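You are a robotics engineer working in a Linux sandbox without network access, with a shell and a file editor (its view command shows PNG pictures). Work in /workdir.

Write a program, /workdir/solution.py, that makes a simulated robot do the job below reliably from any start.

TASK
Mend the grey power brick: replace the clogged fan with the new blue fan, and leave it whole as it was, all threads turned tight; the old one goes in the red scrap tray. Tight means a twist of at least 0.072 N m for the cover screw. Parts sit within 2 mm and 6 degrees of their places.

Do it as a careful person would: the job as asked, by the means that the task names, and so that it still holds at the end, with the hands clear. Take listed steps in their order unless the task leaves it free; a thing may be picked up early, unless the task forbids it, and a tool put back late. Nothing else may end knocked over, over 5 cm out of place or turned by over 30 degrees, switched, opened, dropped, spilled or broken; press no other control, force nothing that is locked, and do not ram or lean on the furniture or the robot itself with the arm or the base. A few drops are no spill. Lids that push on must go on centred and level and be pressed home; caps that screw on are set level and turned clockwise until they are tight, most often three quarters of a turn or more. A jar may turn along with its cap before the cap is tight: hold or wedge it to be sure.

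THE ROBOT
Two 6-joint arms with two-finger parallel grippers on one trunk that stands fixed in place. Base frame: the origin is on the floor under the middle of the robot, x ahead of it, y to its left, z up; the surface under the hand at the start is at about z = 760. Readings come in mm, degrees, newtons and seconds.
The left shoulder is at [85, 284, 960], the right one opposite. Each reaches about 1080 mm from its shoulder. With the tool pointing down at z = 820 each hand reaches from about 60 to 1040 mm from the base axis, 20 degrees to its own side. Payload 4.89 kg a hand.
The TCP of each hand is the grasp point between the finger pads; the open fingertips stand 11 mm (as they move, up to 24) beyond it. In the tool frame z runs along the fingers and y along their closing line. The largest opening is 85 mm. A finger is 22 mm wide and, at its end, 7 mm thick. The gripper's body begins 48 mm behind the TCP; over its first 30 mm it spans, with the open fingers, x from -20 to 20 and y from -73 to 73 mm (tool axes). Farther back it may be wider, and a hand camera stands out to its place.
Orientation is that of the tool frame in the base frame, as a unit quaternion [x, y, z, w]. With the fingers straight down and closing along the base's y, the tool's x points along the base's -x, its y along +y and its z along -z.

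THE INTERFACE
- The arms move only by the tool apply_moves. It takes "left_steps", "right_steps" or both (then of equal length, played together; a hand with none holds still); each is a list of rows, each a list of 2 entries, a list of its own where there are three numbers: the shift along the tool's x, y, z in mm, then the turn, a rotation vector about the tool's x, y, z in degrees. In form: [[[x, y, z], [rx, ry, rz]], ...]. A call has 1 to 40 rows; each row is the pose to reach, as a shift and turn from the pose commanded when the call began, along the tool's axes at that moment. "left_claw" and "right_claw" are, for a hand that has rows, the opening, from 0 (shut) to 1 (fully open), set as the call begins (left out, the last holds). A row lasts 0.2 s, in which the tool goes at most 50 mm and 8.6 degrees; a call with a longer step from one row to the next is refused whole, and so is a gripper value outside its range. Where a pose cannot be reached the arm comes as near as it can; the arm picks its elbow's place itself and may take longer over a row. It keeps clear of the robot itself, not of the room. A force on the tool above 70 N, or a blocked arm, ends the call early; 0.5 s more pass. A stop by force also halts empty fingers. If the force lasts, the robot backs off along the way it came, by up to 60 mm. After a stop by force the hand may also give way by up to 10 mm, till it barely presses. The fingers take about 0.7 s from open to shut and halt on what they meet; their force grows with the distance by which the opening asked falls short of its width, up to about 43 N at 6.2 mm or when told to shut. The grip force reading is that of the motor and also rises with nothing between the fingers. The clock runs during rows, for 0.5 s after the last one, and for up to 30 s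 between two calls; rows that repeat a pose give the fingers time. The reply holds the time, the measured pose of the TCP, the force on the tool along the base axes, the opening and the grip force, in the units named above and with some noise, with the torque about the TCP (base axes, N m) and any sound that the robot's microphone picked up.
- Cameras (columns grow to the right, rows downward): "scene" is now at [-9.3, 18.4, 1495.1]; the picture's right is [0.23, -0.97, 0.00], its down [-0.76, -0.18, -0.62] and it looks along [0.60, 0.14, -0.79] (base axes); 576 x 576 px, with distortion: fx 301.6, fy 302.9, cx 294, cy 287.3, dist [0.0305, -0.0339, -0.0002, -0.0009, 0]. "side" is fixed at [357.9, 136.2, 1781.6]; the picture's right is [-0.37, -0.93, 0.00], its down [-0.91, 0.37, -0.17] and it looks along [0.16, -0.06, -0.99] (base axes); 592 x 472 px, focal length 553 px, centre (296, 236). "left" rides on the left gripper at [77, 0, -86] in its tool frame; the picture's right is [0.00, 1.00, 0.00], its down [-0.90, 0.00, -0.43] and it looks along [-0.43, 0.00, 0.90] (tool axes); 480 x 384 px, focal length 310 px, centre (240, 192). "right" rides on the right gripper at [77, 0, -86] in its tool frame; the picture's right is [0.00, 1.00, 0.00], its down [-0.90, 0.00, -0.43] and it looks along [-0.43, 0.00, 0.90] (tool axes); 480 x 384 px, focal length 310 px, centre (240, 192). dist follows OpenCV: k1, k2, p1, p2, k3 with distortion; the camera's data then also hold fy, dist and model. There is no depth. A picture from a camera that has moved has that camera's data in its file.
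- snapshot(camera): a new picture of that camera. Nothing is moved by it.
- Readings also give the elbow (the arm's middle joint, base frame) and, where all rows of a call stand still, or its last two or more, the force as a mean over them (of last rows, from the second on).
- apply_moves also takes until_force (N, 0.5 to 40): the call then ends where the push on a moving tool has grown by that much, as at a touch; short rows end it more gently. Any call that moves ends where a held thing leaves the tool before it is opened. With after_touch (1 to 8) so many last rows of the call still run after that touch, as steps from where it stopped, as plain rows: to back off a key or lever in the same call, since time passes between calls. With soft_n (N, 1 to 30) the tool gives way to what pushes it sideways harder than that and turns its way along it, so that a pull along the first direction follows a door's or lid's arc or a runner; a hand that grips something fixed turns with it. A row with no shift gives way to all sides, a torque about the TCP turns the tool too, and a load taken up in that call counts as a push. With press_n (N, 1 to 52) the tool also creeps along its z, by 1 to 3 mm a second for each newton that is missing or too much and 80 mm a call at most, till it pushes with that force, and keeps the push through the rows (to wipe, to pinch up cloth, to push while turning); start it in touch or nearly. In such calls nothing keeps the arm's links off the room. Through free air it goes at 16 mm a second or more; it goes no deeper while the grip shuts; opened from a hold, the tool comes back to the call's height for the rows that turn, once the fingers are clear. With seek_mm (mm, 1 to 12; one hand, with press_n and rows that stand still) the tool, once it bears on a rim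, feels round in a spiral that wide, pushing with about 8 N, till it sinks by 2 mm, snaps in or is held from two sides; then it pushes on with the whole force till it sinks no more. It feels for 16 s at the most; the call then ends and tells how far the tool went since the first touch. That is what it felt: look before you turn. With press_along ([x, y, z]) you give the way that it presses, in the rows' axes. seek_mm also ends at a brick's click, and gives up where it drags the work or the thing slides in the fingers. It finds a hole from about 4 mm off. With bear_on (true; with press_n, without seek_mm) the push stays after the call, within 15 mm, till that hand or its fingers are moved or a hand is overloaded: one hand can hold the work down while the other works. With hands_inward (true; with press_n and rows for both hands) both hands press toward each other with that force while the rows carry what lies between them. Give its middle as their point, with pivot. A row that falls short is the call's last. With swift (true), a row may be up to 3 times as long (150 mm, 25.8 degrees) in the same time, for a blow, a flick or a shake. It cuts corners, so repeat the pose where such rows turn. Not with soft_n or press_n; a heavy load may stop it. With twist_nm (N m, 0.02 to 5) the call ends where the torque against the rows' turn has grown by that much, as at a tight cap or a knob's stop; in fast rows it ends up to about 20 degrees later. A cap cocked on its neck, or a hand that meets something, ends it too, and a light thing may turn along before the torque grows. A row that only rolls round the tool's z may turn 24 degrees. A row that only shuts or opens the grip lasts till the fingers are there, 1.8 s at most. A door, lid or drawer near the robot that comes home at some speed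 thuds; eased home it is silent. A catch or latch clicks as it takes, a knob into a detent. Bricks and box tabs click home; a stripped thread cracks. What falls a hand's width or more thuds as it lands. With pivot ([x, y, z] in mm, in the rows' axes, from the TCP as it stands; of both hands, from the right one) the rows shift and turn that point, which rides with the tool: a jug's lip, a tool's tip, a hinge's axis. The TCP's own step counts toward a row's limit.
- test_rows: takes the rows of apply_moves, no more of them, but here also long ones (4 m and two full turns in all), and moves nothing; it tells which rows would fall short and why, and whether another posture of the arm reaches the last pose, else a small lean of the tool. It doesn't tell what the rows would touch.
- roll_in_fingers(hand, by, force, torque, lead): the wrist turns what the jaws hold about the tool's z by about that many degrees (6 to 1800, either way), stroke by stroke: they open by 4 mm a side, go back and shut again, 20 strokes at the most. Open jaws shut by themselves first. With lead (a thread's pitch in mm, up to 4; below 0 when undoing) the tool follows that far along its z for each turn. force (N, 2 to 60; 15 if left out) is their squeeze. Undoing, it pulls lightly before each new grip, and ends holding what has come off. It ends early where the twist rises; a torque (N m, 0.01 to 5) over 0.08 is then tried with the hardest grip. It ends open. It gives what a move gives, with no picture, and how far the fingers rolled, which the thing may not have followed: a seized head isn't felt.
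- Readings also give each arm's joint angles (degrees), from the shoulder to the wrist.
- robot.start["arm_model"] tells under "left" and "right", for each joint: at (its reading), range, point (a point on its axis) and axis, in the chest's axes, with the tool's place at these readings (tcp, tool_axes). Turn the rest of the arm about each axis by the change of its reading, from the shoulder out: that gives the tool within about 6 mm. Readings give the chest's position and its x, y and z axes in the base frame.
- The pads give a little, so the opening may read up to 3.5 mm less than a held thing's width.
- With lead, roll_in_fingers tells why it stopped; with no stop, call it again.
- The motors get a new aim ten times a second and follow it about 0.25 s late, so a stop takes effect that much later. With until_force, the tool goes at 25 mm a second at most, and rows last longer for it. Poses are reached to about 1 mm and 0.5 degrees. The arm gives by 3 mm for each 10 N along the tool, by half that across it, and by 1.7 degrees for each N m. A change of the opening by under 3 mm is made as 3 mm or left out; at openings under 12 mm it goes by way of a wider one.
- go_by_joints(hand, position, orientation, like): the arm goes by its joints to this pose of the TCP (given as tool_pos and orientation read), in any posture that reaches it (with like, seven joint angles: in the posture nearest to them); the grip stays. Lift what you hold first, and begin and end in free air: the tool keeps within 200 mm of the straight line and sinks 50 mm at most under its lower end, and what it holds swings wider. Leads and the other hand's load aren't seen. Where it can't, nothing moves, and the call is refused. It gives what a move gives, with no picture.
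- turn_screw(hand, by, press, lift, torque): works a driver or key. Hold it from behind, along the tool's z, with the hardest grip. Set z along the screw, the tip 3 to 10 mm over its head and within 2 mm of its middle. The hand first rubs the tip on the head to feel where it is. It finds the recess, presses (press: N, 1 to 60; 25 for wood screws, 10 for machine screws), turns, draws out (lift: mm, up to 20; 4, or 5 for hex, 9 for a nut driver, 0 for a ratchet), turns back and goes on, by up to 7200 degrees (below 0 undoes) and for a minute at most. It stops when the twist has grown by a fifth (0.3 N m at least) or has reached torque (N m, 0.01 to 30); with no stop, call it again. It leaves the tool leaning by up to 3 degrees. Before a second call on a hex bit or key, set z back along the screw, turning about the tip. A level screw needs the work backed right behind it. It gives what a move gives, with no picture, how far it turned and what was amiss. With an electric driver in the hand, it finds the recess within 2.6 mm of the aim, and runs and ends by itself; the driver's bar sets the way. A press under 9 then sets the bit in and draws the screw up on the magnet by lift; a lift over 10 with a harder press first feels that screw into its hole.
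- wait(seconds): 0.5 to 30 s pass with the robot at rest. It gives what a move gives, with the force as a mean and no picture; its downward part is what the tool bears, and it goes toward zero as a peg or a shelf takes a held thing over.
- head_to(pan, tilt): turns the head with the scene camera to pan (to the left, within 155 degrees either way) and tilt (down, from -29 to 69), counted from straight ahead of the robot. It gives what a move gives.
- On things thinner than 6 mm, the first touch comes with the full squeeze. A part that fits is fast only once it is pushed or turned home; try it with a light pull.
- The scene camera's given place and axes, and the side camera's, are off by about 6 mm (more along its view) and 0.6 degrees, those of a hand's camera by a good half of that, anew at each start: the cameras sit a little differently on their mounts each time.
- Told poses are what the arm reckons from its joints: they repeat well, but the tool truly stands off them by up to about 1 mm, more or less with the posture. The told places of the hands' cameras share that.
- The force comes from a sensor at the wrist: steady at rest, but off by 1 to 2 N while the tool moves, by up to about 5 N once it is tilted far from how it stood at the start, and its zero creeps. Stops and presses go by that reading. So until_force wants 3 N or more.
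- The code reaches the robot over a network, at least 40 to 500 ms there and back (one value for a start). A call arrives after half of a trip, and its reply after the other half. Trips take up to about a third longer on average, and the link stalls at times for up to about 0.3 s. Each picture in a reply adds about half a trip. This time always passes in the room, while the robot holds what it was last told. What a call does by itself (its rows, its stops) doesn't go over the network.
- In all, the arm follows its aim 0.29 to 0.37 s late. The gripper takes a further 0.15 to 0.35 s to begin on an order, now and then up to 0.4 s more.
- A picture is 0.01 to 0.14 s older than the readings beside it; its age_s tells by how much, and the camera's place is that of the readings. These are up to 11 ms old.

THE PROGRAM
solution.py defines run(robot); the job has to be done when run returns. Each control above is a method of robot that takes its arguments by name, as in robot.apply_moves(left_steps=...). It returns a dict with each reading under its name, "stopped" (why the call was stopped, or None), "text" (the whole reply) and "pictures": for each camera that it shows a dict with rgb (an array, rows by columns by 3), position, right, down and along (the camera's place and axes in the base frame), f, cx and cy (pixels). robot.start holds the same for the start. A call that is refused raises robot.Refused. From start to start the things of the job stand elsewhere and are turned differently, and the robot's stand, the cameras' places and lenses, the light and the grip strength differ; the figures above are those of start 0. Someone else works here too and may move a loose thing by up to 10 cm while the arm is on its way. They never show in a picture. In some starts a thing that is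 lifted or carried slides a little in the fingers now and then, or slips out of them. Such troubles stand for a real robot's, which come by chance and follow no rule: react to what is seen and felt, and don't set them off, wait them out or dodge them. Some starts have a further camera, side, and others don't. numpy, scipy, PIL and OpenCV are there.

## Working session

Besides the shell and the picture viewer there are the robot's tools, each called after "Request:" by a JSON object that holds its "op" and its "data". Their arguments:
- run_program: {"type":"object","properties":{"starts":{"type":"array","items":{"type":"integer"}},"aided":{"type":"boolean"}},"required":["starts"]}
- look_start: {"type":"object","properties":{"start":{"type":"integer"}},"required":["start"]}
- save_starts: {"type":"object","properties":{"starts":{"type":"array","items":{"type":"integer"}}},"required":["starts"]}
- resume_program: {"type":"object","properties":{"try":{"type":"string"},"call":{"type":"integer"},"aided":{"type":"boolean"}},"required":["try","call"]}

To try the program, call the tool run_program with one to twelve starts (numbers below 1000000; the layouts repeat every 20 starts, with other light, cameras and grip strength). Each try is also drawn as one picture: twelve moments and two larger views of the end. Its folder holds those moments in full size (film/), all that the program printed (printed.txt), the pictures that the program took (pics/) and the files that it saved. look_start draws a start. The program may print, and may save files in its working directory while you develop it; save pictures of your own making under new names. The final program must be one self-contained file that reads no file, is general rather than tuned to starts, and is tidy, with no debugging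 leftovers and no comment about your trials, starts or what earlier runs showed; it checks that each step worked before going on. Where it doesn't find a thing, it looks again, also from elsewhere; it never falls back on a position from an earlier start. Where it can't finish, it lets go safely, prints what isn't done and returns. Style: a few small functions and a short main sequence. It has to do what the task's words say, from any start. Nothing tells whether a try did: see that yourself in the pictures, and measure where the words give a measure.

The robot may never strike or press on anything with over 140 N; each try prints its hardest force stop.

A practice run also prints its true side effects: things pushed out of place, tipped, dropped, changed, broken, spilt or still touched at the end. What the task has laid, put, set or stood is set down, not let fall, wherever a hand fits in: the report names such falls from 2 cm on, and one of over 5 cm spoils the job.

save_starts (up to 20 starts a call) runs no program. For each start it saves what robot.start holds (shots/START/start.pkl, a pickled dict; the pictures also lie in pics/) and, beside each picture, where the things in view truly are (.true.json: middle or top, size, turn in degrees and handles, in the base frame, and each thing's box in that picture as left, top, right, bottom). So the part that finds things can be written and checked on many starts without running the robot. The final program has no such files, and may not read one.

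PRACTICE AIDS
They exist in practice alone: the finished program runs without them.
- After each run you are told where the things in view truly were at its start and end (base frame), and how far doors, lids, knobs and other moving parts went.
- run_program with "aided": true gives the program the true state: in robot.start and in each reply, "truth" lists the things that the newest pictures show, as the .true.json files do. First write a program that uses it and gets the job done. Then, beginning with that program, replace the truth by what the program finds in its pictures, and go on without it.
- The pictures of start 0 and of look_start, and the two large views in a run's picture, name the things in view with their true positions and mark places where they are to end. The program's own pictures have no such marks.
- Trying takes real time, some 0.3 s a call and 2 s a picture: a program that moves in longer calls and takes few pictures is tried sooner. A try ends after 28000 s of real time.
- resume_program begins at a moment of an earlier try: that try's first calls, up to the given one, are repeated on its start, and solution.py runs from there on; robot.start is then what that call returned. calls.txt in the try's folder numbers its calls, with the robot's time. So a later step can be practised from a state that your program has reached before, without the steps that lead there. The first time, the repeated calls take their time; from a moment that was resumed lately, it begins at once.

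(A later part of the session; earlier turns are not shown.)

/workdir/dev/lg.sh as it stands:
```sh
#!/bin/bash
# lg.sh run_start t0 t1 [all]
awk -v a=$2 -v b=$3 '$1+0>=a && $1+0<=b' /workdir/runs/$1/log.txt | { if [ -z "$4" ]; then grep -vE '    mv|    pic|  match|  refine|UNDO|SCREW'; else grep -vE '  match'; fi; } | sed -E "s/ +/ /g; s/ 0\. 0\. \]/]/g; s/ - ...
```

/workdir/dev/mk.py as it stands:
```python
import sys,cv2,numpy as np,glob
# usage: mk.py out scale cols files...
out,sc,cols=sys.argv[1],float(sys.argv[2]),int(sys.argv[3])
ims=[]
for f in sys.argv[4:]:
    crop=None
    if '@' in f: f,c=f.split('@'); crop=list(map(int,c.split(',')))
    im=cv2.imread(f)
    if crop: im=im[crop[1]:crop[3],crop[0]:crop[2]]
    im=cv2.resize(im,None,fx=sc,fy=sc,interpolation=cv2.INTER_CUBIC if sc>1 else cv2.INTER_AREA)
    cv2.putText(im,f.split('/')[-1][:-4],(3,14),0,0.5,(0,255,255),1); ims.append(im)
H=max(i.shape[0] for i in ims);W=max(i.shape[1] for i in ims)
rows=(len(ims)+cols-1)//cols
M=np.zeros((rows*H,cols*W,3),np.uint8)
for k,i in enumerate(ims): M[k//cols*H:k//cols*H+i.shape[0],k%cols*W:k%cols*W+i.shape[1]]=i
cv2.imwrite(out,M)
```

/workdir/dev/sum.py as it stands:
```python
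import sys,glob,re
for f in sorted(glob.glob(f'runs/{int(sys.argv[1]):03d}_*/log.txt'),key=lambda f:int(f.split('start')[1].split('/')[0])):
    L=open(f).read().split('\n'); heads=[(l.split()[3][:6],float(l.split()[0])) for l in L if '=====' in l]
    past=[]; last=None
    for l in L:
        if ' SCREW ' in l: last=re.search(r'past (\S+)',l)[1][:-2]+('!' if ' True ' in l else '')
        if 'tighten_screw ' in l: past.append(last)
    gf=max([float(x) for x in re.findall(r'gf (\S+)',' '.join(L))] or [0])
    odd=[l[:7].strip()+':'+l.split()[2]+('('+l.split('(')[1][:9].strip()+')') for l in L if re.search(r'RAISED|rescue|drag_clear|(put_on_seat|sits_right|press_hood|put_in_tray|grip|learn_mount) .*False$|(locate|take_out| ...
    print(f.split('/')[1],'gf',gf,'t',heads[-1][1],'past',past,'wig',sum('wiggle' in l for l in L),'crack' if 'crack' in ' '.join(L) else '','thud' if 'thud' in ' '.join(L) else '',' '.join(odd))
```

Request:
{"op": "run_program", "data": {"starts": [10,11,12,13,14,15,16,18,20,21,37,39], "aided": true}}

```text
start 10: the program ran to its end; ended at 597 s after 305 calls; force stops 0; side effects: none; picture: runs/045_start10/film.png
truly, at the start (base frame, mm): grey power brick middle [669.0, 68.0, 777.0], turned -150.0 degrees; new blue fan middle [777.0, 274.0, 765.0], turned -29.0 degrees; brick cover middle [669.0, 68.0, 797.0], turned -150.0 degrees; cover screw middle [725.0, 123.0, 799.0], turned -150.0 degrees; cover screw middle [745.0, 88.0, 799.0], turned -150.0 degrees; cover screw middle [593.0, 47.0, 799.0], turned -150.0 degrees; cover screw middle [614.0, 12.0, 799.0], turned -150.0 degrees; scrap top [399.0, -59.0, 764.0], turned -104.0 degrees; cleaning cloth middle [588.0, -308.0, 761.0], its own corners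 [[576.0, -194.0, 761.0], [477.0, -317.0, 761.0], [598.0, -417.0, 761.0], [697.0, -294.0, 761.0]], 100% lying open; laptop power button middle [761.0, -126.0, 769.0], slid to -0.0 (shut 0.0, open 2.0); laptop lid middle [913.0, -202.0, 881.0], turned to 108.1 degrees (shut 0.0, open 125.0); cross screwdriver middle [542.0, 89.0, 775.0], turned -139.0 degrees; pen middle [682.0, -399.0, 765.0], turned -127.0 degrees; stapler arm middle [784.0, -418.0, 801.0], turned to -0.0 degrees (shut 0.0, open 9.0); stapler middle [785.0, -417.0, 776.0], turned -123.0 degrees; red scrap tray middle [399.0, -59.0, 771.0], turned -104.0 degrees
truly, at the end (base frame, mm): grey power brick middle [645.0, 78.0, 777.0], turned -124.0 degrees; new blue fan middle [626.0, 50.0, 795.0], turned -124.0 degrees; brick cover middle [645.0, 79.0, 799.0], turned -123.0 degrees; cover screw middle [671.0, 151.0, 803.0], turned -46.0 degrees; cover screw middle [704.0, 131.0, 802.0], turned -160.0 degrees; cover screw middle [586.0, 26.0, 802.0], turned 145.0 degrees; cover screw middle [620.0, 4.0, 802.0], turned -124.0 degrees; clogged fan middle [398.0, -60.0, 769.0], turned 164.0 degrees; scrap top [399.0, -59.0, 764.0], turned -104.0 degrees; cross screwdriver middle [542.0, 89.0, 775.0], turned -139.0 degrees; parts dish middle [937.0, 138.0, 770.0], turned -135.0 degrees; laptop power button middle [761.0, -126.0, 769.0], slid to -0.0 (shut 0.0, open 2.0); laptop middle [921.0, -56.0, 768.0], turned 177.0 degrees; kitchen scale tare button middle [473.0, -791.0, 719.0], slid to -0.0 (shut 0.0, open 2.0); red scrap tray middle [399.0, -59.0, 771.0], turned -104.0 degrees
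truly, parts that move: laptop power button slides from 0 (shut) to 2 (open) mm: -0 at the start, -0 to -0 on the way, -0 at the end; laptop lid turns from 0 (shut) to 125 (open) degrees: 108.1 at the start, 108.1 to 108.1 on the way, 108.1 at the end; stapler arm turns from 0 (shut) to 9 (open) degrees: -0 at the start, -0 to -0 on the way, -0 at the end; kitchen scale tare button slides from 0 (shut) to 2 (open) mm: -0 at the start, -0 to -0 on the way, -0 at the end
FAILED in close_up 594.0 Trouble('the fingers do not get round a screw')

start 11: the program ran to its end; ended at 915 s after 363 calls; force stops 0; side effects: none; picture: runs/045_start11/film.png
truly, at the start (base frame, mm): grey power brick middle [786.0, 51.0, 777.0], turned -145.0 degrees; new blue fan middle [643.0, -73.0, 765.0], turned -79.0 degrees; brick cover middle [786.0, 51.0, 797.0], turned -145.0 degrees; cover screw middle [712.0, 24.0, 799.0], turned -145.0 degrees; cover screw middle [735.0, -8.0, 799.0], turned -145.0 degrees; scrap top [523.0, -166.0, 764.0], turned -169.0 degrees; cross screwdriver middle [596.0, 59.0, 775.0], turned -127.0 degrees; cleaning cloth middle [623.0, -414.0, 761.0], its own corners [[611.0, -300.0, 761.0], [513.0, -423.0, 761.0], [633.0, -523.0, 761.0], [732.0, -401.0, 761.0]], 100% lying open; laptop power button middle [796.0, -232.0, 769.0], slid to -0.0 (shut 0.0, open 2.0); laptop lid middle [948.0, -308.0, 881.0], turned to 108.1 degrees (shut 0.0, open 125.0); red scrap tray middle [523.0, -166.0, 771.0], turned -169.0 degrees; pen middle [718.0, -506.0, 765.0], turned -127.0 degrees; stapler arm middle [819.0, -524.0, 801.0], turned to -0.0 degrees (shut 0.0, open 9.0); stapler middle [820.0, -523.0, 776.0], turned -123.0 degrees
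truly, at the end (base frame, mm): grey power brick middle [793.0, 53.0, 777.0], turned -146.0 degrees; new blue fan middle [764.0, 33.0, 795.0], turned -146.0 degrees; brick cover middle [793.0, 52.0, 797.0], turned -146.0 degrees; cover screw middle [845.0, 112.0, 799.0], turned 60.0 degrees; cover screw middle [868.0, 78.0, 799.0], turned 40.0 degrees; cover screw middle [719.0, 27.0, 799.0], turned 12.0 degrees; cover screw middle [741.0, -6.0, 799.0], turned -17.0 degrees; clogged fan middle [522.0, -165.0, 769.0], turned 102.0 degrees; scrap top [523.0, -166.0, 764.0], turned -169.0 degrees; parts dish middle [972.0, 32.0, 770.0], turned -135.0 degrees; cross screwdriver middle [596.0, 59.0, 775.0], turned -127.0 degrees; laptop middle [956.0, -163.0, 768.0], turned 177.0 degrees; laptop lid middle [948.0, -308.0, 881.0], turned to 108.1 degrees (shut 0.0, open 125.0)
truly, parts that move: laptop power button slides from 0 (shut) to 2 (open) mm: -0 at the start, -0 to -0 on the way, -0 at the end; laptop lid turns from 0 (shut) to 125 (open) degrees: 108.1 at the start, 108.1 to 108.1 on the way, 108.1 at the end; stapler arm turns from 0 (shut) to 9 (open) degrees: -0 at the start, -0 to -0 on the way, -0 at the end
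done 911.3 real 1452

start 12: the program ran to its end; ended at 604 s after 274 calls; force stops 0; side effects: none; picture: runs/045_start12/film.png
truly, at the start (base frame, mm): grey power brick middle [783.0, 151.0, 777.0], turned -141.0 degrees; new blue fan middle [615.0, 32.0, 765.0], turned -89.0 degrees; brick cover middle [783.0, 151.0, 797.0], turned -141.0 degrees; cover screw middle [712.0, 119.0, 799.0], turned -141.0 degrees; scrap top [458.0, -114.0, 764.0], turned 171.0 degrees; cleaning cloth middle [623.0, -343.0, 761.0], its own corners [[611.0, -229.0, 761.0], [513.0, -352.0, 761.0], [634.0, -452.0, 761.0], [732.0, -330.0, 761.0]], 100% lying open; laptop power button middle [796.0, -161.0, 769.0], slid to -0.0 (shut 0.0, open 2.0); cross screwdriver middle [606.0, 129.0, 775.0], turned -142.0 degrees; laptop lid middle [948.0, -237.0, 881.0], turned to 108.1 degrees (shut 0.0, open 125.0); pen middle [718.0, -435.0, 765.0], turned -127.0 degrees; red scrap tray middle [458.0, -114.0, 771.0], turned 171.0 degrees; stapler arm middle [820.0, -454.0, 801.0], turned to -0.0 degrees (shut 0.0, open 9.0); stapler middle [820.0, -452.0, 776.0], turned -123.0 degrees; laptop middle [956.0, -92.0, 768.0], turned 177.0 degrees
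truly, at the end (base frame, mm): grey power brick middle [788.0, 152.0, 777.0], turned -139.0 degrees; new blue fan middle [762.0, 128.0, 795.0], turned -139.0 degrees; brick cover middle [788.0, 151.0, 799.0], turned -139.0 degrees; cover screw middle [832.0, 216.0, 802.0], turned -151.0 degrees; cover screw middle [859.0, 186.0, 802.0], turned 92.0 degrees; cover screw middle [718.0, 117.0, 802.0], turned 34.0 degrees; cover screw middle [743.0, 88.0, 803.0], turned 82.0 degrees; clogged fan middle [462.0, -116.0, 769.0], turned 84.0 degrees; scrap top [458.0, -114.0, 764.0], turned 171.0 degrees; cross screwdriver middle [606.0, 129.0, 775.0], turned -142.0 degrees; parts dish middle [972.0, 103.0, 770.0], turned -135.0 degrees; laptop middle [956.0, -92.0, 768.0], turned 177.0 degrees; laptop lid middle [948.0, -237.0, 881.0], turned to 108.1 degrees (shut 0.0, open 125.0); red scrap tray middle [458.0, -114.0, 771.0], turned 171.0 degrees
truly, parts that move: laptop power button slides from 0 (shut) to 2 (open) mm: -0 at the start, -0 to -0 on the way, -0 at the end; laptop lid turns from 0 (shut) to 125 (open) degrees: 108.1 at the start, 108.1 to 108.1 on the way, 108.1 at the end; stapler arm turns from 0 (shut) to 9 (open) degrees: -0 at the start, -0 to -0 on the way, -0 at the end; blower rotor turns from 0 (shut) to 360 (open) degrees: -0 at the start, -0 to -0 on the way, -0 at the end
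FAILED in tighten_screws 600.5 Trouble('the fingers do not get round a screw')

start 13: the program ran to its end; ended at 904 s after 404 calls; force stops 0; side effects: none; picture: runs/045_start13/film.png
truly, at the start (base frame, mm): grey power brick middle [850.0, 194.0, 777.0], turned -100.0 degrees; new blue fan middle [879.0, -49.0, 765.0], turned 88.0 degrees; brick cover middle [850.0, 194.0, 797.0], turned -100.0 degrees; cover screw middle [883.0, 265.0, 799.0], turned -100.0 degrees; scrap top [790.0, -270.0, 764.0], turned -96.0 degrees; yellow cloth middle [847.0, 586.0, 774.0], its own corners [[859.0, 657.0, 761.0], [808.0, 590.0, 761.0], [843.0, 458.0, 761.0], [931.0, 655.0, 761.0]], 26% lying open; cross screwdriver middle [783.0, -57.0, 775.0], turned -110.0 degrees; red scrap tray middle [790.0, -270.0, 771.0], turned -96.0 degrees
truly, at the end (base frame, mm): grey power brick middle [851.0, 189.0, 777.0], turned -101.0 degrees; new blue fan middle [845.0, 155.0, 795.0], turned -101.0 degrees; brick cover middle [851.0, 189.0, 797.0], turned -101.0 degrees; cover screw middle [846.0, 268.0, 799.0], turned -124.0 degrees; cover screw middle [886.0, 260.0, 799.0], turned 104.0 degrees; cover screw middle [817.0, 118.0, 799.0], turned 112.0 degrees; cover screw middle [856.0, 111.0, 799.0], turned 86.0 degrees; clogged fan middle [789.0, -271.0, 769.0], turned 174.0 degrees; scrap top [790.0, -270.0, 764.0], turned -96.0 degrees; parts dish middle [1015.0, 260.0, 770.0], turned -90.0 degrees; laptop middle [1141.0, 111.0, 768.0], turned -138.0 degrees; base cover middle [1141.0, 481.0, 800.0], turned -94.0 degrees; cross screwdriver middle [783.0, -57.0, 775.0], turned -110.0 degrees; yellow cloth middle [847.0, 586.0, 774.0],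 its own corners [[859.0, 657.0, 761.0], [808.0, 590.0, 761.0], [843.0, 458.0, 761.0], [931.0, 655.0, 761.0]], 26% lying open; power brick middle [1141.0, 475.0, 780.0], turned -94.0 degrees
truly, parts that move: laptop lid turns from 0 (shut) to 125 (open) degrees: 108.1 at the start, 108.1 to 108.1 on the way, 108.1 at the end; blower rotor turns from 0 (shut) to 360 (open) degrees: -0 at the start, -0 to -0 on the way, -0 at the end; laptop power button slides from 0 (shut) to 2 (open) mm: -0 at the start, -0 to -0 on the way, -0 at the end
done 901.3 real 1387

start 14: the program ran to its end; ended at 798 s after 427 calls; force stops 0; side effects: none; picture: runs/045_start14/film.png
truly, at the start (base frame, mm): grey power brick middle [706.0, 53.0, 777.0], turned -138.0 degrees; new blue fan middle [579.0, -47.0, 765.0], turned 113.0 degrees; brick cover middle [706.0, 53.0, 797.0], turned -138.0 degrees; cover screw middle [750.0, 118.0, 799.0], turned -138.0 degrees; cover screw middle [776.0, 88.0, 799.0], turned -138.0 degrees; cover screw middle [636.0, 18.0, 799.0], turned -138.0 degrees; cover screw middle [662.0, -12.0, 799.0], turned -138.0 degrees; scrap top [438.0, -80.0, 764.0], turned 125.0 degrees; cleaning cloth middle [623.0, -343.0, 761.0], its own corners [[611.0, -229.0, 761.0], [513.0, -352.0, 761.0], [633.0, -453.0, 761.0], [732.0, -330.0, 761.0]], 100% lying open; cross screwdriver middle [623.0, 115.0, 775.0], turned -149.0 degrees; laptop power button middle [796.0, -161.0, 769.0], slid to -0.0 (shut 0.0, open 2.0); red scrap tray middle [438.0, -80.0, 771.0], turned 125.0 degrees; pen middle [718.0, -435.0, 765.0], turned -127.0 degrees; laptop lid middle [948.0, -237.0, 881.0], turned to 108.1 degrees (shut 0.0, open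 125.0); stapler arm middle [819.0, -454.0, 801.0], turned to -0.0 degrees (shut 0.0, open 9.0); stapler middle [820.0, -453.0, 776.0], turned -123.0 degrees
truly, at the end (base frame, mm): grey power brick middle [742.0, 63.0, 777.0], turned -67.0 degrees; new blue fan middle [755.0, 30.0, 795.0], turned -67.0 degrees; brick cover middle [742.0, 64.0, 800.0], turned -67.0 degrees; cover screw middle [694.0, 125.0, 802.0], turned 139.0 degrees; cover screw middle [730.0, 141.0, 802.0], turned -92.0 degrees; cover screw middle [751.0, -20.0, 803.0], turned 59.0 degrees; cover screw middle [790.0, 1.0, 802.0], turned -110.0 degrees; clogged fan middle [439.0, -81.0, 769.0], turned -146.0 degrees; scrap top [438.0, -80.0, 764.0], turned 125.0 degrees; laptop lid middle [948.0, -237.0, 881.0], turned to 108.1 degrees (shut 0.0, open 125.0); laptop middle [956.0, -92.0, 768.0], turned 177.0 degrees; cross screwdriver middle [615.0, 109.0, 775.0], turned -144.0 degrees; parts dish middle [972.0, 103.0, 770.0], turned -135.0 degrees
truly, parts that move: laptop power button slides from 0 (shut) to 2 (open) mm: -0 at the start, -0 to -0 on the way, -0 at the end; laptop lid turns from 0 (shut) to 125 (open) degrees: 108.1 at the start, 108.1 to 108.1 on the way, 108.1 at the end; stapler arm turns from 0 (shut) to 9 (open) degrees: -0 at the start, -0 to -0 on the way, -0 at the end; blower rotor turns from 0 (shut) to 360 (open) degrees: -0 at the start, -0 to -0 on the way, -0 at the end
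FAILED in tighten_screws 795.0 Trouble('the fingers do not get round a screw')

start 15: the program ran to its end; ended at 877 s after 372 calls; force stops 0; side effects: none; picture: runs/045_start15/film.png
truly, at the start (base frame, mm): grey power brick middle [624.0, 100.0, 777.0], turned -140.0 degrees; new blue fan middle [454.0, 133.0, 765.0], turned -141.0 degrees; brick cover middle [624.0, 100.0, 797.0], turned -140.0 degrees; cover screw middle [669.0, 164.0, 799.0], turned -140.0 degrees; cover screw middle [695.0, 134.0, 799.0], turned -140.0 degrees; cover screw middle [553.0, 67.0, 799.0], turned -140.0 degrees; cover screw middle [578.0, 36.0, 799.0], turned -140.0 degrees; scrap top [379.0, 28.0, 764.0], turned -143.0 degrees; cleaning cloth middle [588.0, -237.0, 761.0], its own corners [[576.0, -123.0, 761.0], [477.0, -246.0, 761.0], [598.0, -346.0, 761.0], [697.0, -224.0, 761.0]], 100% lying open; laptop power button middle [761.0, -55.0, 769.0], slid to -0.0 (shut 0.0, open 2.0); cross screwdriver middle [607.0, 219.0, 775.0], turned -148.0 degrees; laptop lid middle [913.0, -131.0, 881.0], turned to 108.1 degrees (shut 0.0, open 125.0); pen middle [682.0, -329.0, 765.0], turned -127.0 degrees; stapler arm middle [784.0, -348.0, 801.0], turned to -0.0 degrees (shut 0.0, open 9.0); stapler middle [785.0, -346.0, 776.0], turned -123.0 degrees; red scrap tray middle [379.0, 28.0, 771.0], turned -143.0 degrees
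truly, at the end (base frame, mm): grey power brick middle [622.0, 99.0, 777.0], turned -141.0 degrees; new blue fan middle [594.0, 78.0, 795.0], turned -141.0 degrees; brick cover middle [622.0, 99.0, 797.0], turned -142.0 degrees; cover screw middle [668.0, 162.0, 799.0], turned 62.0 degrees; cover screw middle [693.0, 131.0, 799.0], turned 137.0 degrees; cover screw middle [550.0, 67.0, 799.0], turned -111.0 degrees; cover screw middle [575.0, 36.0, 799.0], turned 176.0 degrees; clogged fan middle [379.0, 28.0, 769.0], turned 125.0 degrees; scrap top [379.0, 28.0, 764.0], turned -143.0 degrees; cross screwdriver middle [607.0, 219.0, 775.0], turned -148.0 degrees; laptop power button middle [761.0, -55.0, 769.0], slid to -0.0 (shut 0.0, open 2.0); laptop middle [920.0, 14.0, 768.0], turned 177.0 degrees; parts dish middle [937.0, 209.0, 770.0], turned -135.0 degrees; laptop lid middle [913.0, -131.0, 881.0], turned to 108.1 degrees (shut 0.0, open 125.0); kitchen scale tare button middle [473.0, -720.0, 719.0], slid to -0.0 (shut 0.0, open 2.0); red scrap tray middle [379.0, 28.0, 771.0], turned -143.0 degrees
truly, parts that move: laptop power button slides from 0 (shut) to 2 (open) mm: -0 at the start, -0 to -0 on the way, -0 at the end; laptop lid turns from 0 (shut) to 125 (open) degrees: 108.1 at the start, 108.1 to 108.1 on the way, 108.1 at the end; stapler arm turns from 0 (shut) to 9 (open) degrees: -0 at the start, -0 to -0 on the way, -0 at the end; kitchen scale tare button slides from 0 (shut) to 2 (open) mm: -0 at the start, -0 to -0 on the way, -0 at the end
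done 873.6 real 1461

start 16: the program ran to its end; ended at 588 s after 280 calls; force stops 0; side effects: gb screw1 does not stay where it was left; picture: runs/045_start16/film.png
truly, at the start (base frame, mm): grey power brick middle [767.0, 108.0, 777.0], turned -121.0 degrees; new blue fan middle [657.0, -23.0, 765.0], turned 98.0 degrees; brick cover middle [767.0, 108.0, 797.0], turned -121.0 degrees; cover screw middle [790.0, 183.0, 799.0], turned -121.0 degrees; cover screw middle [711.0, 53.0, 799.0], turned -121.0 degrees; cover screw middle [745.0, 32.0, 799.0], turned -121.0 degrees; scrap top [462.0, -152.0, 764.0], turned -143.0 degrees; red scrap tray middle [462.0, -152.0, 771.0], turned -143.0 degrees; cleaning cloth middle [623.0, -343.0, 761.0], its own corners [[611.0, -229.0, 761.0], [513.0, -352.0, 761.0], [634.0, -452.0, 761.0], [732.0, -330.0, 761.0]], 100% lying open; cross screwdriver middle [574.0, 103.0, 775.0], turned -138.0 degrees; laptop power button middle [796.0, -161.0, 769.0], slid to -0.0 (shut 0.0, open 2.0); pen middle [718.0, -435.0, 765.0], turned -127.0 degrees; laptop lid middle [948.0, -237.0, 881.0], turned to 108.1 degrees (shut 0.0, open 125.0)
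truly, at the end (base frame, mm): grey power brick middle [767.0, 111.0, 777.0], turned -118.0 degrees; new blue fan middle [750.0, 80.0, 795.0], turned -118.0 degrees; brick cover middle [772.0, 107.0, 800.0], turned -129.0 degrees; cover screw middle [804.0, 178.0, 802.0], turned 52.0 degrees; cover screw middle [836.0, 153.0, 802.0], turned 87.0 degrees; cover screw middle [714.0, 53.0, 802.0], turned 100.0 degrees; cover screw middle [740.0, 36.0, 802.0], turned 159.0 degrees; clogged fan middle [462.0, -152.0, 769.0], turned 129.0 degrees; scrap top [462.0, -152.0, 764.0], turned -143.0 degrees; cross screwdriver middle [574.0, 103.0, 775.0], turned -138.0 degrees; laptop power button middle [796.0, -161.0, 769.0], slid to -0.0 (shut 0.0, open 2.0); parts dish middle [972.0, 103.0, 770.0], turned -135.0 degrees; laptop middle [956.0, -92.0, 768.0], turned 177.0 degrees; laptop lid middle [948.0, -237.0, 881.0], turned to 108.1 degrees (shut 0.0, open 125.0); red scrap tray middle [462.0, -152.0, 771.0], turned -143.0 degrees
truly, parts that move: laptop power button slides from 0 (shut) to 2 (open) mm: -0 at the start, -0 to -0 on the way, -0 at the end; laptop lid turns from 0 (shut) to 125 (open) degrees: 108.1 at the start, 108.1 to 108.1 on the way, 108.1 at the end; stapler arm turns from 0 (shut) to 9 (open) degrees: -0 at the start, -0 to -0 on the way, -0 at the end
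FAILED in tighten_screws 584.3 Trouble('the fingers do not get round a screw')

start 18: the program ran to its end; ended at 449 s after 230 calls; force stops 0; side effects: none; picture: runs/045_start18/film.png
truly, at the start (base frame, mm): grey power brick middle [796.0, 149.0, 777.0], turned -156.0 degrees; new blue fan middle [655.0, 54.0, 765.0], turned 150.0 degrees; brick cover middle [796.0, 149.0, 797.0], turned -156.0 degrees; cover screw middle [718.0, 136.0, 799.0], turned -156.0 degrees; cover screw middle [735.0, 100.0, 799.0], turned -156.0 degrees; scrap top [528.0, -102.0, 764.0], turned 146.0 degrees; red scrap tray middle [528.0, -102.0, 771.0], turned 146.0 degrees; cleaning cloth middle [623.0, -343.0, 761.0], its own corners [[611.0, -229.0, 761.0], [513.0, -352.0, 761.0], [633.0, -453.0, 761.0], [732.0, -330.0, 761.0]], 100% lying open; laptop power button middle [796.0, -161.0, 769.0], slid to -0.0 (shut 0.0, open 2.0); cross screwdriver middle [607.0, 113.0, 775.0], turned -134.0 degrees; pen middle [718.0, -435.0, 765.0], turned -127.0 degrees; laptop lid middle [948.0, -237.0, 881.0], turned to 108.1 degrees (shut 0.0, open 125.0); stapler arm middle [819.0, -454.0, 801.0], turned to -0.0 degrees (shut 0.0, open 9.0)
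truly, at the end (base frame, mm): grey power brick middle [797.0, 147.0, 777.0], turned -155.0 degrees; new blue fan middle [655.0, 54.0, 765.0], turned 150.0 degrees; brick cover middle [784.0, 256.0, 770.0], turned -156.0 degrees; air hood middle [736.0, -8.0, 765.0], turned -155.0 degrees; cover screw middle [845.0, 305.0, 773.0], turned 51.0 degrees; cover screw middle [707.0, 243.0, 773.0], turned 54.0 degrees; cover screw middle [723.0, 206.0, 773.0], turned 51.0 degrees; clogged fan middle [528.0, -103.0, 769.0], turned -124.0 degrees; scrap top [528.0, -102.0, 764.0], turned 146.0 degrees; cleaning cloth middle [623.0, -343.0, 761.0], its own corners [[611.0, -229.0, 761.0], [513.0, -352.0, 761.0], [633.0, -453.0, 761.0], [732.0, -330.0, 761.0]], 100% lying open; laptop lid middle [948.0, -237.0, 881.0], turned to 108.1 degrees (shut 0.0, open 125.0); pen middle [718.0, -435.0, 765.0], turned -127.0 degrees; stapler arm middle [819.0, -454.0, 801.0], turned to -0.0 degrees (shut 0.0, open 9.0); laptop power button middle [796.0, -161.0, 769.0], slid to -0.0 (shut 0.0, open 2.0); stapler middle [820.0, -453.0, 776.0], turned -123.0 degrees; red scrap tray middle [528.0, -102.0, 771.0], turned 146.0 degrees
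truly, parts that move: laptop power button slides from 0 (shut) to 2 (open) mm: -0 at the start, -0 to -0 on the way, -0 at the end; laptop lid turns from 0 (shut) to 125 (open) degrees: 108.1 at the start, 108.1 to 108.1 on the way, 108.1 at the end; stapler arm turns from 0 (shut) to 9 (open) degrees: -0 at the start, -0 to -0 on the way, -0 at the end; blower rotor turns from 0 (shut) to 360 (open) degrees: -0 at the start, -0 to -0 on the way, -0 at the end
FAILED in scrap_old_fan 447.7 Trouble('the scrap tray is not to be seen')

start 20: the program ran to its end; ended at 921 s after 345 calls; force stops 0; side effects: none; picture: runs/045_start20/film.png
truly, at the start (base frame, mm): grey power brick middle [759.0, 216.0, 777.0], turned -137.0 degrees; new blue fan middle [681.0, 106.0, 765.0], turned 23.0 degrees; brick cover middle [759.0, 216.0, 797.0], turned -137.0 degrees; cover screw middle [690.0, 178.0, 799.0], turned -137.0 degrees; cover screw middle [718.0, 149.0, 799.0], turned -137.0 degrees; scrap top [387.0, -52.0, 764.0], turned -138.0 degrees; laptop power button middle [725.0, -90.0, 769.0], slid to -0.0 (shut 0.0, open 2.0); cleaning cloth middle [552.0, -272.0, 761.0], its own corners [[540.0, -159.0, 761.0], [442.0, -281.0, 761.0], [563.0, -382.0, 761.0], [661.0, -259.0, 761.0]], 100% lying open; red scrap tray middle [387.0, -52.0, 771.0], turned -138.0 degrees; laptop lid middle [878.0, -167.0, 881.0], turned to 108.1 degrees (shut 0.0, open 125.0); pen middle [647.0, -364.0, 765.0], turned -127.0 degrees; cross screwdriver middle [563.0, 175.0, 775.0], turned -149.0 degrees; stapler arm middle [749.0, -383.0, 801.0], turned to -0.0 degrees (shut 0.0, open 9.0); laptop middle [885.0, -21.0, 768.0], turned 177.0 degrees;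 stapler middle [750.0, -382.0, 776.0], turned -123.0 degrees
truly, at the end (base frame, mm): grey power brick middle [757.0, 220.0, 777.0], turned -138.0 degrees; new blue fan middle [731.0, 196.0, 795.0], turned -138.0 degrees; brick cover middle [757.0, 220.0, 797.0], turned -138.0 degrees; cover screw middle [801.0, 286.0, 799.0], turned 69.0 degrees; cover screw middle [827.0, 256.0, 799.0], turned 67.0 degrees; cover screw middle [687.0, 185.0, 799.0], turned 46.0 degrees; cover screw middle [714.0, 155.0, 799.0], turned 59.0 degrees; clogged fan middle [387.0, -53.0, 769.0], turned 130.0 degrees; scrap top [387.0, -52.0, 764.0], turned -138.0 degrees; parts dish middle [902.0, 173.0, 770.0], turned -135.0 degrees; cross screwdriver middle [563.0, 175.0, 775.0], turned -149.0 degrees; laptop middle [885.0, -21.0, 768.0], turned 177.0 degrees; base cover middle [1147.0, 241.0, 800.0], turned -139.0 degrees; kitchen scale tare button middle [438.0, -756.0, 719.0], slid to -0.0 (shut 0.0, open 2.0); power brick middle [1143.0, 237.0, 780.0], turned -139.0 degrees; yellow cloth middle [1014.0, 523.0, 774.0], its own corners [[1072.0, 565.0, 761.0], [989.0, 553.0, 761.0], [920.0, 435.0, 761.0], [1122.0, 512.0, 761.0]], 26% lying open
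truly, parts that move: laptop power button slides from 0 (shut) to 2 (open) mm: -0 at the start, -0 to -0 on the way, -0 at the end; laptop lid turns from 0 (shut) to 125 (open) degrees: 108.1 at the start, 108.1 to 108.1 on the way, 108.1 at the end; stapler arm turns from 0 (shut) to 9 (open) degrees: -0 at the start, -0 to -0 on the way, -0 at the end; blower rotor turns from 0 (shut) to 360 (open) degrees: -0 at the start, -0 to -0 on the way, -0 at the end; kitchen scale tare button slides from 0 (shut) to 2 (open) mm: -0 at the start, -0 to -0 on the way, -0 at the end
done 916.8 real 1445

start 21: the program ran to its end; ended at 901 s after 419 calls; force stops 0; side effects: none; picture: runs/045_start21/film.png
truly, at the start (base frame, mm): grey power brick middle [602.0, -94.0, 777.0], turned -134.0 degrees; new blue fan middle [758.0, 174.0, 765.0], turned -151.0 degrees; brick cover middle [602.0, -94.0, 797.0], turned -134.0 degrees; cover screw middle [640.0, -26.0, 799.0], turned -134.0 degrees; cover screw middle [668.0, -53.0, 799.0], turned -134.0 degrees; cover screw middle [535.0, -136.0, 799.0], turned -134.0 degrees; cover screw middle [564.0, -163.0, 799.0], turned -134.0 degrees; scrap top [452.0, -90.0, 764.0], turned -112.0 degrees; cross screwdriver middle [574.0, 78.0, 775.0], turned -133.0 degrees; cleaning cloth middle [623.0, -343.0, 761.0], its own corners [[611.0, -229.0, 761.0], [513.0, -352.0, 761.0], [634.0, -452.0, 761.0], [732.0, -330.0, 761.0]], 100% lying open; pen middle [718.0, -435.0, 765.0], turned -127.0 degrees; red scrap tray middle [452.0, -90.0, 771.0], turned -112.0 degrees; stapler arm middle [820.0, -454.0, 801.0], turned to -0.0 degrees (shut 0.0, open 9.0); stapler middle [820.0, -452.0, 776.0],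 turned -123.0 degrees; parts dish middle [972.0, 103.0, 770.0], turned -135.0 degrees
truly, at the end (base frame, mm): grey power brick middle [601.0, -99.0, 777.0], turned -132.0 degrees; new blue fan middle [578.0, -125.0, 795.0], turned -132.0 degrees; brick cover middle [601.0, -99.0, 797.0], turned -132.0 degrees; cover screw middle [637.0, -29.0, 799.0], turned 69.0 degrees; cover screw middle [667.0, -56.0, 799.0], turned 156.0 degrees; cover screw middle [536.0, -142.0, 799.0], turned 60.0 degrees; cover screw middle [566.0, -169.0, 799.0], turned 64.0 degrees; clogged fan middle [449.0, -91.0, 769.0], turned 158.0 degrees; scrap top [452.0, -90.0, 764.0], turned -112.0 degrees; cross screwdriver middle [574.0, 78.0, 775.0], turned -133.0 degrees; laptop power button middle [796.0, -161.0, 769.0], slid to -0.0 (shut 0.0, open 2.0); red scrap tray middle [452.0, -90.0, 771.0], turned -112.0 degrees; laptop lid middle [948.0, -237.0, 881.0], turned to 108.1 degrees (shut 0.0, open 125.0); laptop middle [956.0, -92.0, 768.0], turned 177.0 degrees; cleaning cloth middle [623.0, -343.0, 761.0], its own corners [[611.0, -229.0, 761.0], [513.0, -352.0, 761.0], [634.0, -452.0, 761.0], [732.0, -330.0, 761.0]], 100% lying open; parts dish middle [972.0, 103.0, 770.0], turned -135.0 degrees
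truly, parts that move: stapler arm turns from 0 (shut) to 9 (open) degrees: -0 at the start, -0 to -0 on the way, -0 at the end; laptop lid turns from 0 (shut) to 125 (open) degrees: 108.1 at the start, 108.1 to 108.1 on the way, 108.1 at the end; laptop power button slides from 0 (shut) to 2 (open) mm: -0 at the start, -0 to -0 on the way, -0 at the end
done 897.9 real 1367

start 37: the program ran to its end; ended at 1068 s after 435 calls; force stops 0; side effects: none; picture: runs/045_start37/film.png
truly, at the start (base frame, mm): grey power brick middle [885.0, 120.0, 777.0], turned -90.0 degrees; new blue fan middle [888.0, -78.0, 765.0], turned -66.0 degrees; brick cover middle [885.0, 120.0, 797.0], turned -90.0 degrees; cover screw middle [865.0, 196.0, 799.0], turned -90.0 degrees; cover screw middle [905.0, 196.0, 799.0], turned -90.0 degrees; cover screw middle [866.0, 44.0, 799.0], turned -90.0 degrees; cover screw middle [906.0, 44.0, 799.0], turned -90.0 degrees; scrap top [790.0, -194.0, 764.0], turned 65.0 degrees; red scrap tray middle [790.0, -194.0, 771.0], turned 65.0 degrees; cross screwdriver middle [782.0, 7.0, 775.0], turned -93.0 degrees
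truly, at the end (base frame, mm): grey power brick middle [885.0, 120.0, 777.0], turned -90.0 degrees; new blue fan middle [885.0, 85.0, 795.0], turned -90.0 degrees; brick cover middle [885.0, 120.0, 797.0], turned -90.0 degrees; cover screw middle [866.0, 196.0, 799.0], turned 174.0 degrees; cover screw middle [906.0, 196.0, 799.0], turned -13.0 degrees; cover screw middle [865.0, 44.0, 799.0], turned 113.0 degrees; cover screw middle [905.0, 44.0, 799.0], turned 107.0 degrees; clogged fan middle [787.0, -191.0, 769.0], turned -24.0 degrees; scrap top [790.0, -194.0, 764.0], turned 65.0 degrees; cross screwdriver middle [782.0, 7.0, 775.0], turned -93.0 degrees; parts dish middle [1015.0, 260.0, 770.0], turned -90.0 degrees; laptop middle [1141.0, 111.0, 768.0], turned -138.0 degrees; laptop lid middle [1238.0, 3.0, 881.0], turned to 108.1 degrees (shut 0.0, open 125.0); red scrap tray middle [790.0, -194.0, 771.0], turned 65.0 degrees
truly, parts that move: laptop lid turns from 0 (shut) to 125 (open) degrees: 108.1 at the start, 108.1 to 108.1 on the way, 108.1 at the end; laptop power button slides from 0 (shut) to 2 (open) mm: -0 at the start, -0 to -0 on the way, -0 at the end; stapler arm turns from 0 (shut) to 9 (open) degrees: -0 at the start, -0 to -0 on the way, -0 at the end
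done 1064.1 real 1618

start 39: the program ran to its end; ended at 969 s after 406 calls; force stops 0; side effects: none; picture: runs/045_start39/film.png
truly, at the start (base frame, mm): grey power brick middle [361.0, 653.0, 777.0], turned -81.0 degrees; new blue fan middle [435.0, 496.0, 765.0], turned 174.0 degrees; brick cover middle [361.0, 653.0, 797.0], turned -81.0 degrees; cover screw middle [329.0, 725.0, 799.0], turned -81.0 degrees; cover screw middle [369.0, 731.0, 799.0], turned -81.0 degrees; scrap top [337.0, 194.0, 764.0], turned -59.0 degrees; cleaning cloth middle [633.0, 98.0, 761.0], its own corners [[544.0, 170.0, 761.0], [561.0, 13.0, 761.0], [718.0, 28.0, 761.0], [701.0, 184.0, 761.0]], 100% lying open; pen middle [765.0, 100.0, 765.0], turned -82.0 degrees; yellow cloth middle [397.0, 987.0, 774.0], its own corners [[408.0, 1057.0, 761.0], [358.0, 990.0, 761.0], [393.0, 858.0, 761.0], [481.0, 1056.0, 761.0]], 26% lying open; red scrap tray middle [337.0, 194.0, 771.0], turned -59.0 degrees; stapler arm middle [850.0, 159.0, 801.0], turned to -0.0 degrees (shut 0.0, open 9.0); stapler middle [850.0, 160.0, 776.0], turned -78.0 degrees
truly, at the end (base frame, mm): grey power brick middle [361.0, 653.0, 777.0], turned -81.0 degrees; new blue fan middle [366.0, 619.0, 795.0], turned -80.0 degrees; brick cover middle [361.0, 653.0, 797.0], turned -81.0 degrees; cover screw middle [329.0, 725.0, 799.0], turned 121.0 degrees; cover screw middle [369.0, 731.0, 799.0], turned 121.0 degrees; cover screw middle [353.0, 575.0, 799.0], turned 116.0 degrees; cover screw middle [393.0, 581.0, 799.0], turned -96.0 degrees; clogged fan middle [338.0, 192.0, 769.0], turned -150.0 degrees; scrap top [337.0, 194.0, 764.0], turned -59.0 degrees;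 parts dish middle [565.0, 660.0, 770.0], turned -90.0 degrees; cross screwdriver middle [277.0, 411.0, 775.0], turned -88.0 degrees; yellow cloth middle [397.0, 987.0, 774.0], its own corners [[408.0, 1057.0, 761.0], [358.0, 990.0, 761.0], [393.0, 858.0, 761.0], [481.0, 1056.0, 761.0]], 26% lying open; laptop middle [691.0, 511.0, 768.0], turned -138.0 degrees
truly, parts that move: stapler arm turns from 0 (shut) to 9 (open) degrees: -0 at the start, -0 to -0 on the way, -0 at the end; laptop lid turns from 0 (shut) to 125 (open) degrees: 108.1 at the start, 108.1 to 108.1 on the way, 108.1 at the end; blower rotor turns from 0 (shut) to 360 (open) degrees: -0 at the start, -0 to -0 on the way, -0 at the end; laptop power button slides from 0 (shut) to 2 (open) mm: -0 at the start, -0 to -0 on the way, -0 at the end
done 966.2 real 1526
```

```bash
cd /workdir; python dev/sum.py 045 | cut -c1-260; cat > dev/cov.sh <<'E'
#!/bin/bash
# first seating of the cover in a run
t=$(awk '/===== close_up/{c=1} c&&/pick_up \(cover.*-> (left|right)/{print $1; exit}' /workdir/runs/$1/log.txt)
W=150 /workdir/dev/lg.sh $1 $(python -c "print($t+2)") $(python -c "print($t+${2:-36})") all | grep -E "press_n: 3|feel_down|until_force: 4|sits_right|refine .cover.*\{spans|measure_load|put_on_seat|carry" | sed -E 's/j7 [-0-9.]+ //; s/op [0-9.]+ gf [0-9.]+//; s/force on the tool.*//'
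E
chmod +x dev/cov.sh; for s in 10 12 14 16; do echo "-- $s"; dev/cov.sh 045_start$s; done
```

```text
045_start10 gf 33.5 t 597.2 past [] wig 4   510.5:sits_right(cover)  -) 510.5:put_on_seat(left)  ->) 511.7:rescue(cover)  -) 594.0:undo_screw() 594.0:take_out(cover) RA)
045_start11 gf 36.6 t 915.0 past ['20', '6', '8', '4'] wig 0   
045_start12 gf 29.4 t 604.1 past [None] wig 2   600.5:tighten_screw()
045_start13 gf 44.8 t 904.3 past ['-1!', '2', '1!', '5!'] wig 0   
045_start14 gf 36.5 t 798.0 past [None] wig 11   498.1:sits_right(cover)  -) 498.1:put_on_seat(left)  ->) 499.2:rescue(cover)  -) 633.2:take_out(cover)  -) 697.0:sits_right(cover)  -) 697.0:put_on_seat(left)  ->) 698.2:rescue(cover)  -) 795.0:tighten_screw()
045_start15 gf 29.3 t 876.6 past ['-1', '-10', '7', '3'] wig 1   409.0:grip(left new) 409.0:pick_up(new fan l) 410.9:rescue(new fan))
045_start16 gf 35.4 t 587.6 past [None] wig 7   584.3:tighten_screw()
045_start18 gf 30.4 t 447.7 past [] wig 0   361.6:carry(left [ 52) 361.6:put_in_tray(left) RAI) 364.7:rescue(clogged f) 392.9:locate(left scra) 395.0:locate(left scra) 447.7:search(scrap tra) 447.7:put_in_tray(left) RAI)
045_start20 gf 38.5 t 920.5 past ['0!', '1!', '10', '4!'] wig 0   
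045_start21 gf 40.6 t 901.3 past ['5!', '1!', '8!', '7!'] wig 1   425.7:carry(left [ 57) 425.7:put_on_seat(left) RAI) 438.8:rescue(new fan)) 477.6:sits_right(new fan)) 477.6:put_on_seat(left)  ->) 479.3:rescue(new fan))
045_start37 gf 30.5 t 1068.1 past ['2', '0', '9', '3'] wig 1   
045_start39 gf 35.4 t 969.4 past ['3', '-1', '8', '2'] wig 1   13.3:locate(left powe) 20.9:locate(left powe)
-- 10
 484.2 #244 carry (left [670.47 63.24 807.92 212.34]) -> 816.61
 485.3 #246 measure_load (left) -> True
 486.5 #247 carry (left [670.47 63.24 807.92 212.34]) -> 816.50
 490.2 #249 mv l 25 {until_force: 4} [670.1, 62.8, 820.5] F [-1.0, 0.7, 0.7] Tz -0.01  STOP 8  
 490.2 #249 feel_down (left 816.50) {pace: 0.4} -> 4.00
 494.2 #250 mv l 16 {press_n: 3.5} [669.6, 62.9, 818.5] F [-0.5, 0.2, 4.7] Tz -0.12  
 498.2 #251 mv l 16 {press_n: 3.5} [669.6, 62.9, 818.4] F [-0.4, 0.9, 5.6] Tz -0.24  
 502.2 #252 mv l 16 {press_n: 3.5} [669.4, 62.3, 818.4] F [0.1, 0.5, 3.1] Tz -0.04  
 506.2 #253 mv l 16 {press_n: 3.5} [669.6, 62.9, 818.4] F [-0.3, -1.2, 2.9] Tz -0.08  
 510.5 #256 refine (cover [670.47 63.24 807.92 212.34]) {spans: (3.5, 1.8, 0.9)} -> (0.76 [670.77 63.85 811.31 212.68])
 510.5 #256 sits_right (cover) -> False
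 510.5 #256 put_on_seat (left) -> False
-- 12
 538.2 #244 carry (left [788.51 150.44 808.52 220.72]) -> 817.34
 539.6 #246 measure_load (left) -> True
 541.3 #247 carry (left [788.51 150.44 808.52 220.72]) -> 817.73
 546.8 #249 mv l 26 {until_force: 4} [787.2, 151.4, 820.7] F [-0.1, -0.1, 0.4] Tz 0.0  STOP 15  
 546.8 #249 feel_down (left 817.73) {pace: 0.4} -> 2.97
 550.9 #250 mv l 16 {press_n: 3.5} [788.0, 151.7, 819.4] F [1.4, -0.1, 1.1] Tz 0.09  
 555.1 #251 mv l 16 {press_n: 3.5} [788.2, 151.4, 818.9] F [-0.7, 0.1, 4.4] Tz -0.14  
 559.9 #254 refine (cover [788.51 150.44 808.52 220.72]) {spans: (3.5, 1.8, 0.9)} -> (0.80 [789.03 150.25 808.69 220.95])
 559.9 #254 sits_right (cover) -> True
 559.9 #254 put_on_seat (left) -> True
 570.3 #259 mv l 11 {until_force: 4} [744.5, 84.9, 835.7] F [0.2, 0.0, -0.3] Tz -0.01  STOP 7  
 570.3 #259 feel_down (left 832.73) -> 2.97
-- 14
 471.4 #243 carry (left [705.72 51.38 807.92 222.84]) -> 816.76
 472.4 #245 measure_load (left) -> True
 473.6 #246 carry (left [705.72 51.38 807.92 222.84]) -> 816.29
 478.2 #248 mv l 25 {until_force: 4} [705.6, 52.6, 820.1] F [-0.1, -0.1, 0.3] Tz -0.02  STOP 12  
 478.2 #248 feel_down (left 816.29) {pace: 0.4} -> 3.81
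 482.2 #249 mv l 16 {press_n: 3.5} [705.3, 52.5, 819.0] F [-0.5, -0.1, 3.6] Tz -0.06  
 486.1 #250 mv l 16 {press_n: 3.5} [705.0, 52.3, 819.0] F [-0.7, 0.4, 3.9] Tz 0.0  
 490.0 #251 mv l 16 {press_n: 3.5} [705.1, 52.2, 818.7] F [-0.6, 0.2, 3.1] Tz -0.03  
 493.9 #252 mv l 16 {press_n: 3.5} [705.4, 51.7, 818.4] F [-0.9, -0.2, 3.0] Tz 0.01  
 498.1 #255 refine (cover [705.72 51.38 807.92 222.84]) {spans: (3.5, 1.8, 0.9)} -> (0.67 [704.05 52. 811.12 222.65])
 498.1 #255 sits_right (cover) -> False
 498.1 #255 put_on_seat (left) -> False
-- 16
 521.8 #248 carry (left [771.24 108.68 807.72 239.19]) -> 816.98
 522.9 #250 measure_load (left) -> True
 524.3 #251 carry (left [771.24 108.68 807.72 239.19]) -> 817.00
 527.6 #253 mv l 26 {until_force: 4} [771.3, 109.4, 821.0] F [0.5, -0.2, -0.5] Tz 0.05  STOP 6  
 527.6 #253 feel_down (left 817.00) {pace: 0.4} -> 4.00
 531.7 #254 mv l 16 {press_n: 3.5} [771.2, 108.7, 819.3] F [-1.0, 0.3, 3.1] Tz 0.02  
 535.8 #255 mv l 16 {press_n: 3.5} [771.2, 108.5, 819.1] F [-0.6, -0.2, 2.3] Tz 0.0  
 539.8 #256 mv l 16 {press_n: 3.5} [771.0, 109.4, 818.6] F [0.0, -1.2, 2.5] Tz -0.03  
 543.9 #257 mv l 16 {press_n: 3.5} [770.7, 109.4, 818.5] F [0.7, -0.9, 3.4] Tz 0.1  
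 548.4 #260 refine (cover [771.24 108.68 807.72 239.19]) {spans: (3.5, 1.8, 0.9)} -> (0.72 [770.56 107.68 809.45 240.37])
 548.4 #260 sits_right (cover) -> True
 548.4 #260 put_on_seat (left) -> True
```

```bash
cd /workdir; f=""; for s in 10 12 14 16; do p=$(grep -B6 -m1 "sits_right (cover" runs/045_start$s/log.txt | grep "pic left" | head -1 | awk '{print $NF}'); f="$f runs/045_start$s/pics/$p@30,0,450,220"; done; python dev/mk.py dev/a.png 1.8 2 $f; for s in 11 13 15 20 21 37 39; do echo "-- $s"; dev/cov.sh 045_start$s 26 | grep -E "press_n|until_f|feel_down \(left 81"; done
```

```text
-- 11
 500.0 #248 mv l 26 {until_force: 4} [791.2, 51.0, 817.9] F [0.3, -0.1, 0.5] Tz 0.0  STOP 21  
 500.0 #248 feel_down (left 817.50) {pace: 0.4} -> 0.40
-- 13
 569.7 #305 mv l 25 {until_force: 4} [850.8, 191.3, 817.1] F [-0.1, 0.0, 0.8] Tz -0.02  STOP 21  
 569.7 #305 feel_down (left 816.89) {pace: 0.4} -> 0.21
 582.8 #313 mv l 11 {until_force: 4} [857.7, 113.3, 832.0] F [0.0, -0.2, 1.3] Tz 0.0  STOP 11  
-- 15
 499.2 #266 mv l 25 {until_force: 4} [622.5, 100.3, 820.0] F [-0.4, -0.7, -0.9] Tz 0.04  STOP 16  
 499.2 #266 feel_down (left 817.80) {pace: 0.4} -> 2.20
 503.1 #267 mv l 16 {press_n: 3.5} [622.6, 99.7, 818.7] F [0.7, 0.0, 2.4] Tz 0.01  
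-- 20
 567.8 #252 mv l 25 {until_force: 4} [760.3, 218.2, 817.3] F [-0.6, -0.2, 0.6] Tz -0.01  STOP 20  
 567.8 #252 feel_down (left 817.36) {pace: 0.4} -> -0.06
-- 21
 597.8 #326 mv l 26 {until_force: 4} [602.2, -96.7, 817.1] F [0.2, -0.3, -0.3] Tz 0.0  STOP 20  
 597.8 #326 feel_down (left 816.85) {pace: 0.4} -> 0.25
 610.9 #334 mv l 11 {until_force: 4} [566.8, -167.6, 832.2] F [0.7, 0.1, 0.0] Tz 0.01  STOP 11  
-- 37
 651.0 #316 mv l 22 {until_force: 4} [859.8, 124.8, 820.3] F [0.1, -0.4, -1.7] Tz -0.07  STOP 6  
 651.0 #316 feel_down (left 817.13) {pace: 0.4} -> 3.17
 655.1 #317 mv l 16 {press_n: 3.5} [859.7, 124.6, 817.8] F [0.0, 0.4, 2.8] Tz 0.0  
-- 39
 552.2 #282 mv l 26 {until_force: 4} [351.5, 629.1, 817.0] F [-0.6, -0.4, 0.2] Tz 0.0  STOP 22  
 552.2 #282 feel_down (left 817.35) {pace: 0.4} -> -0.35
```

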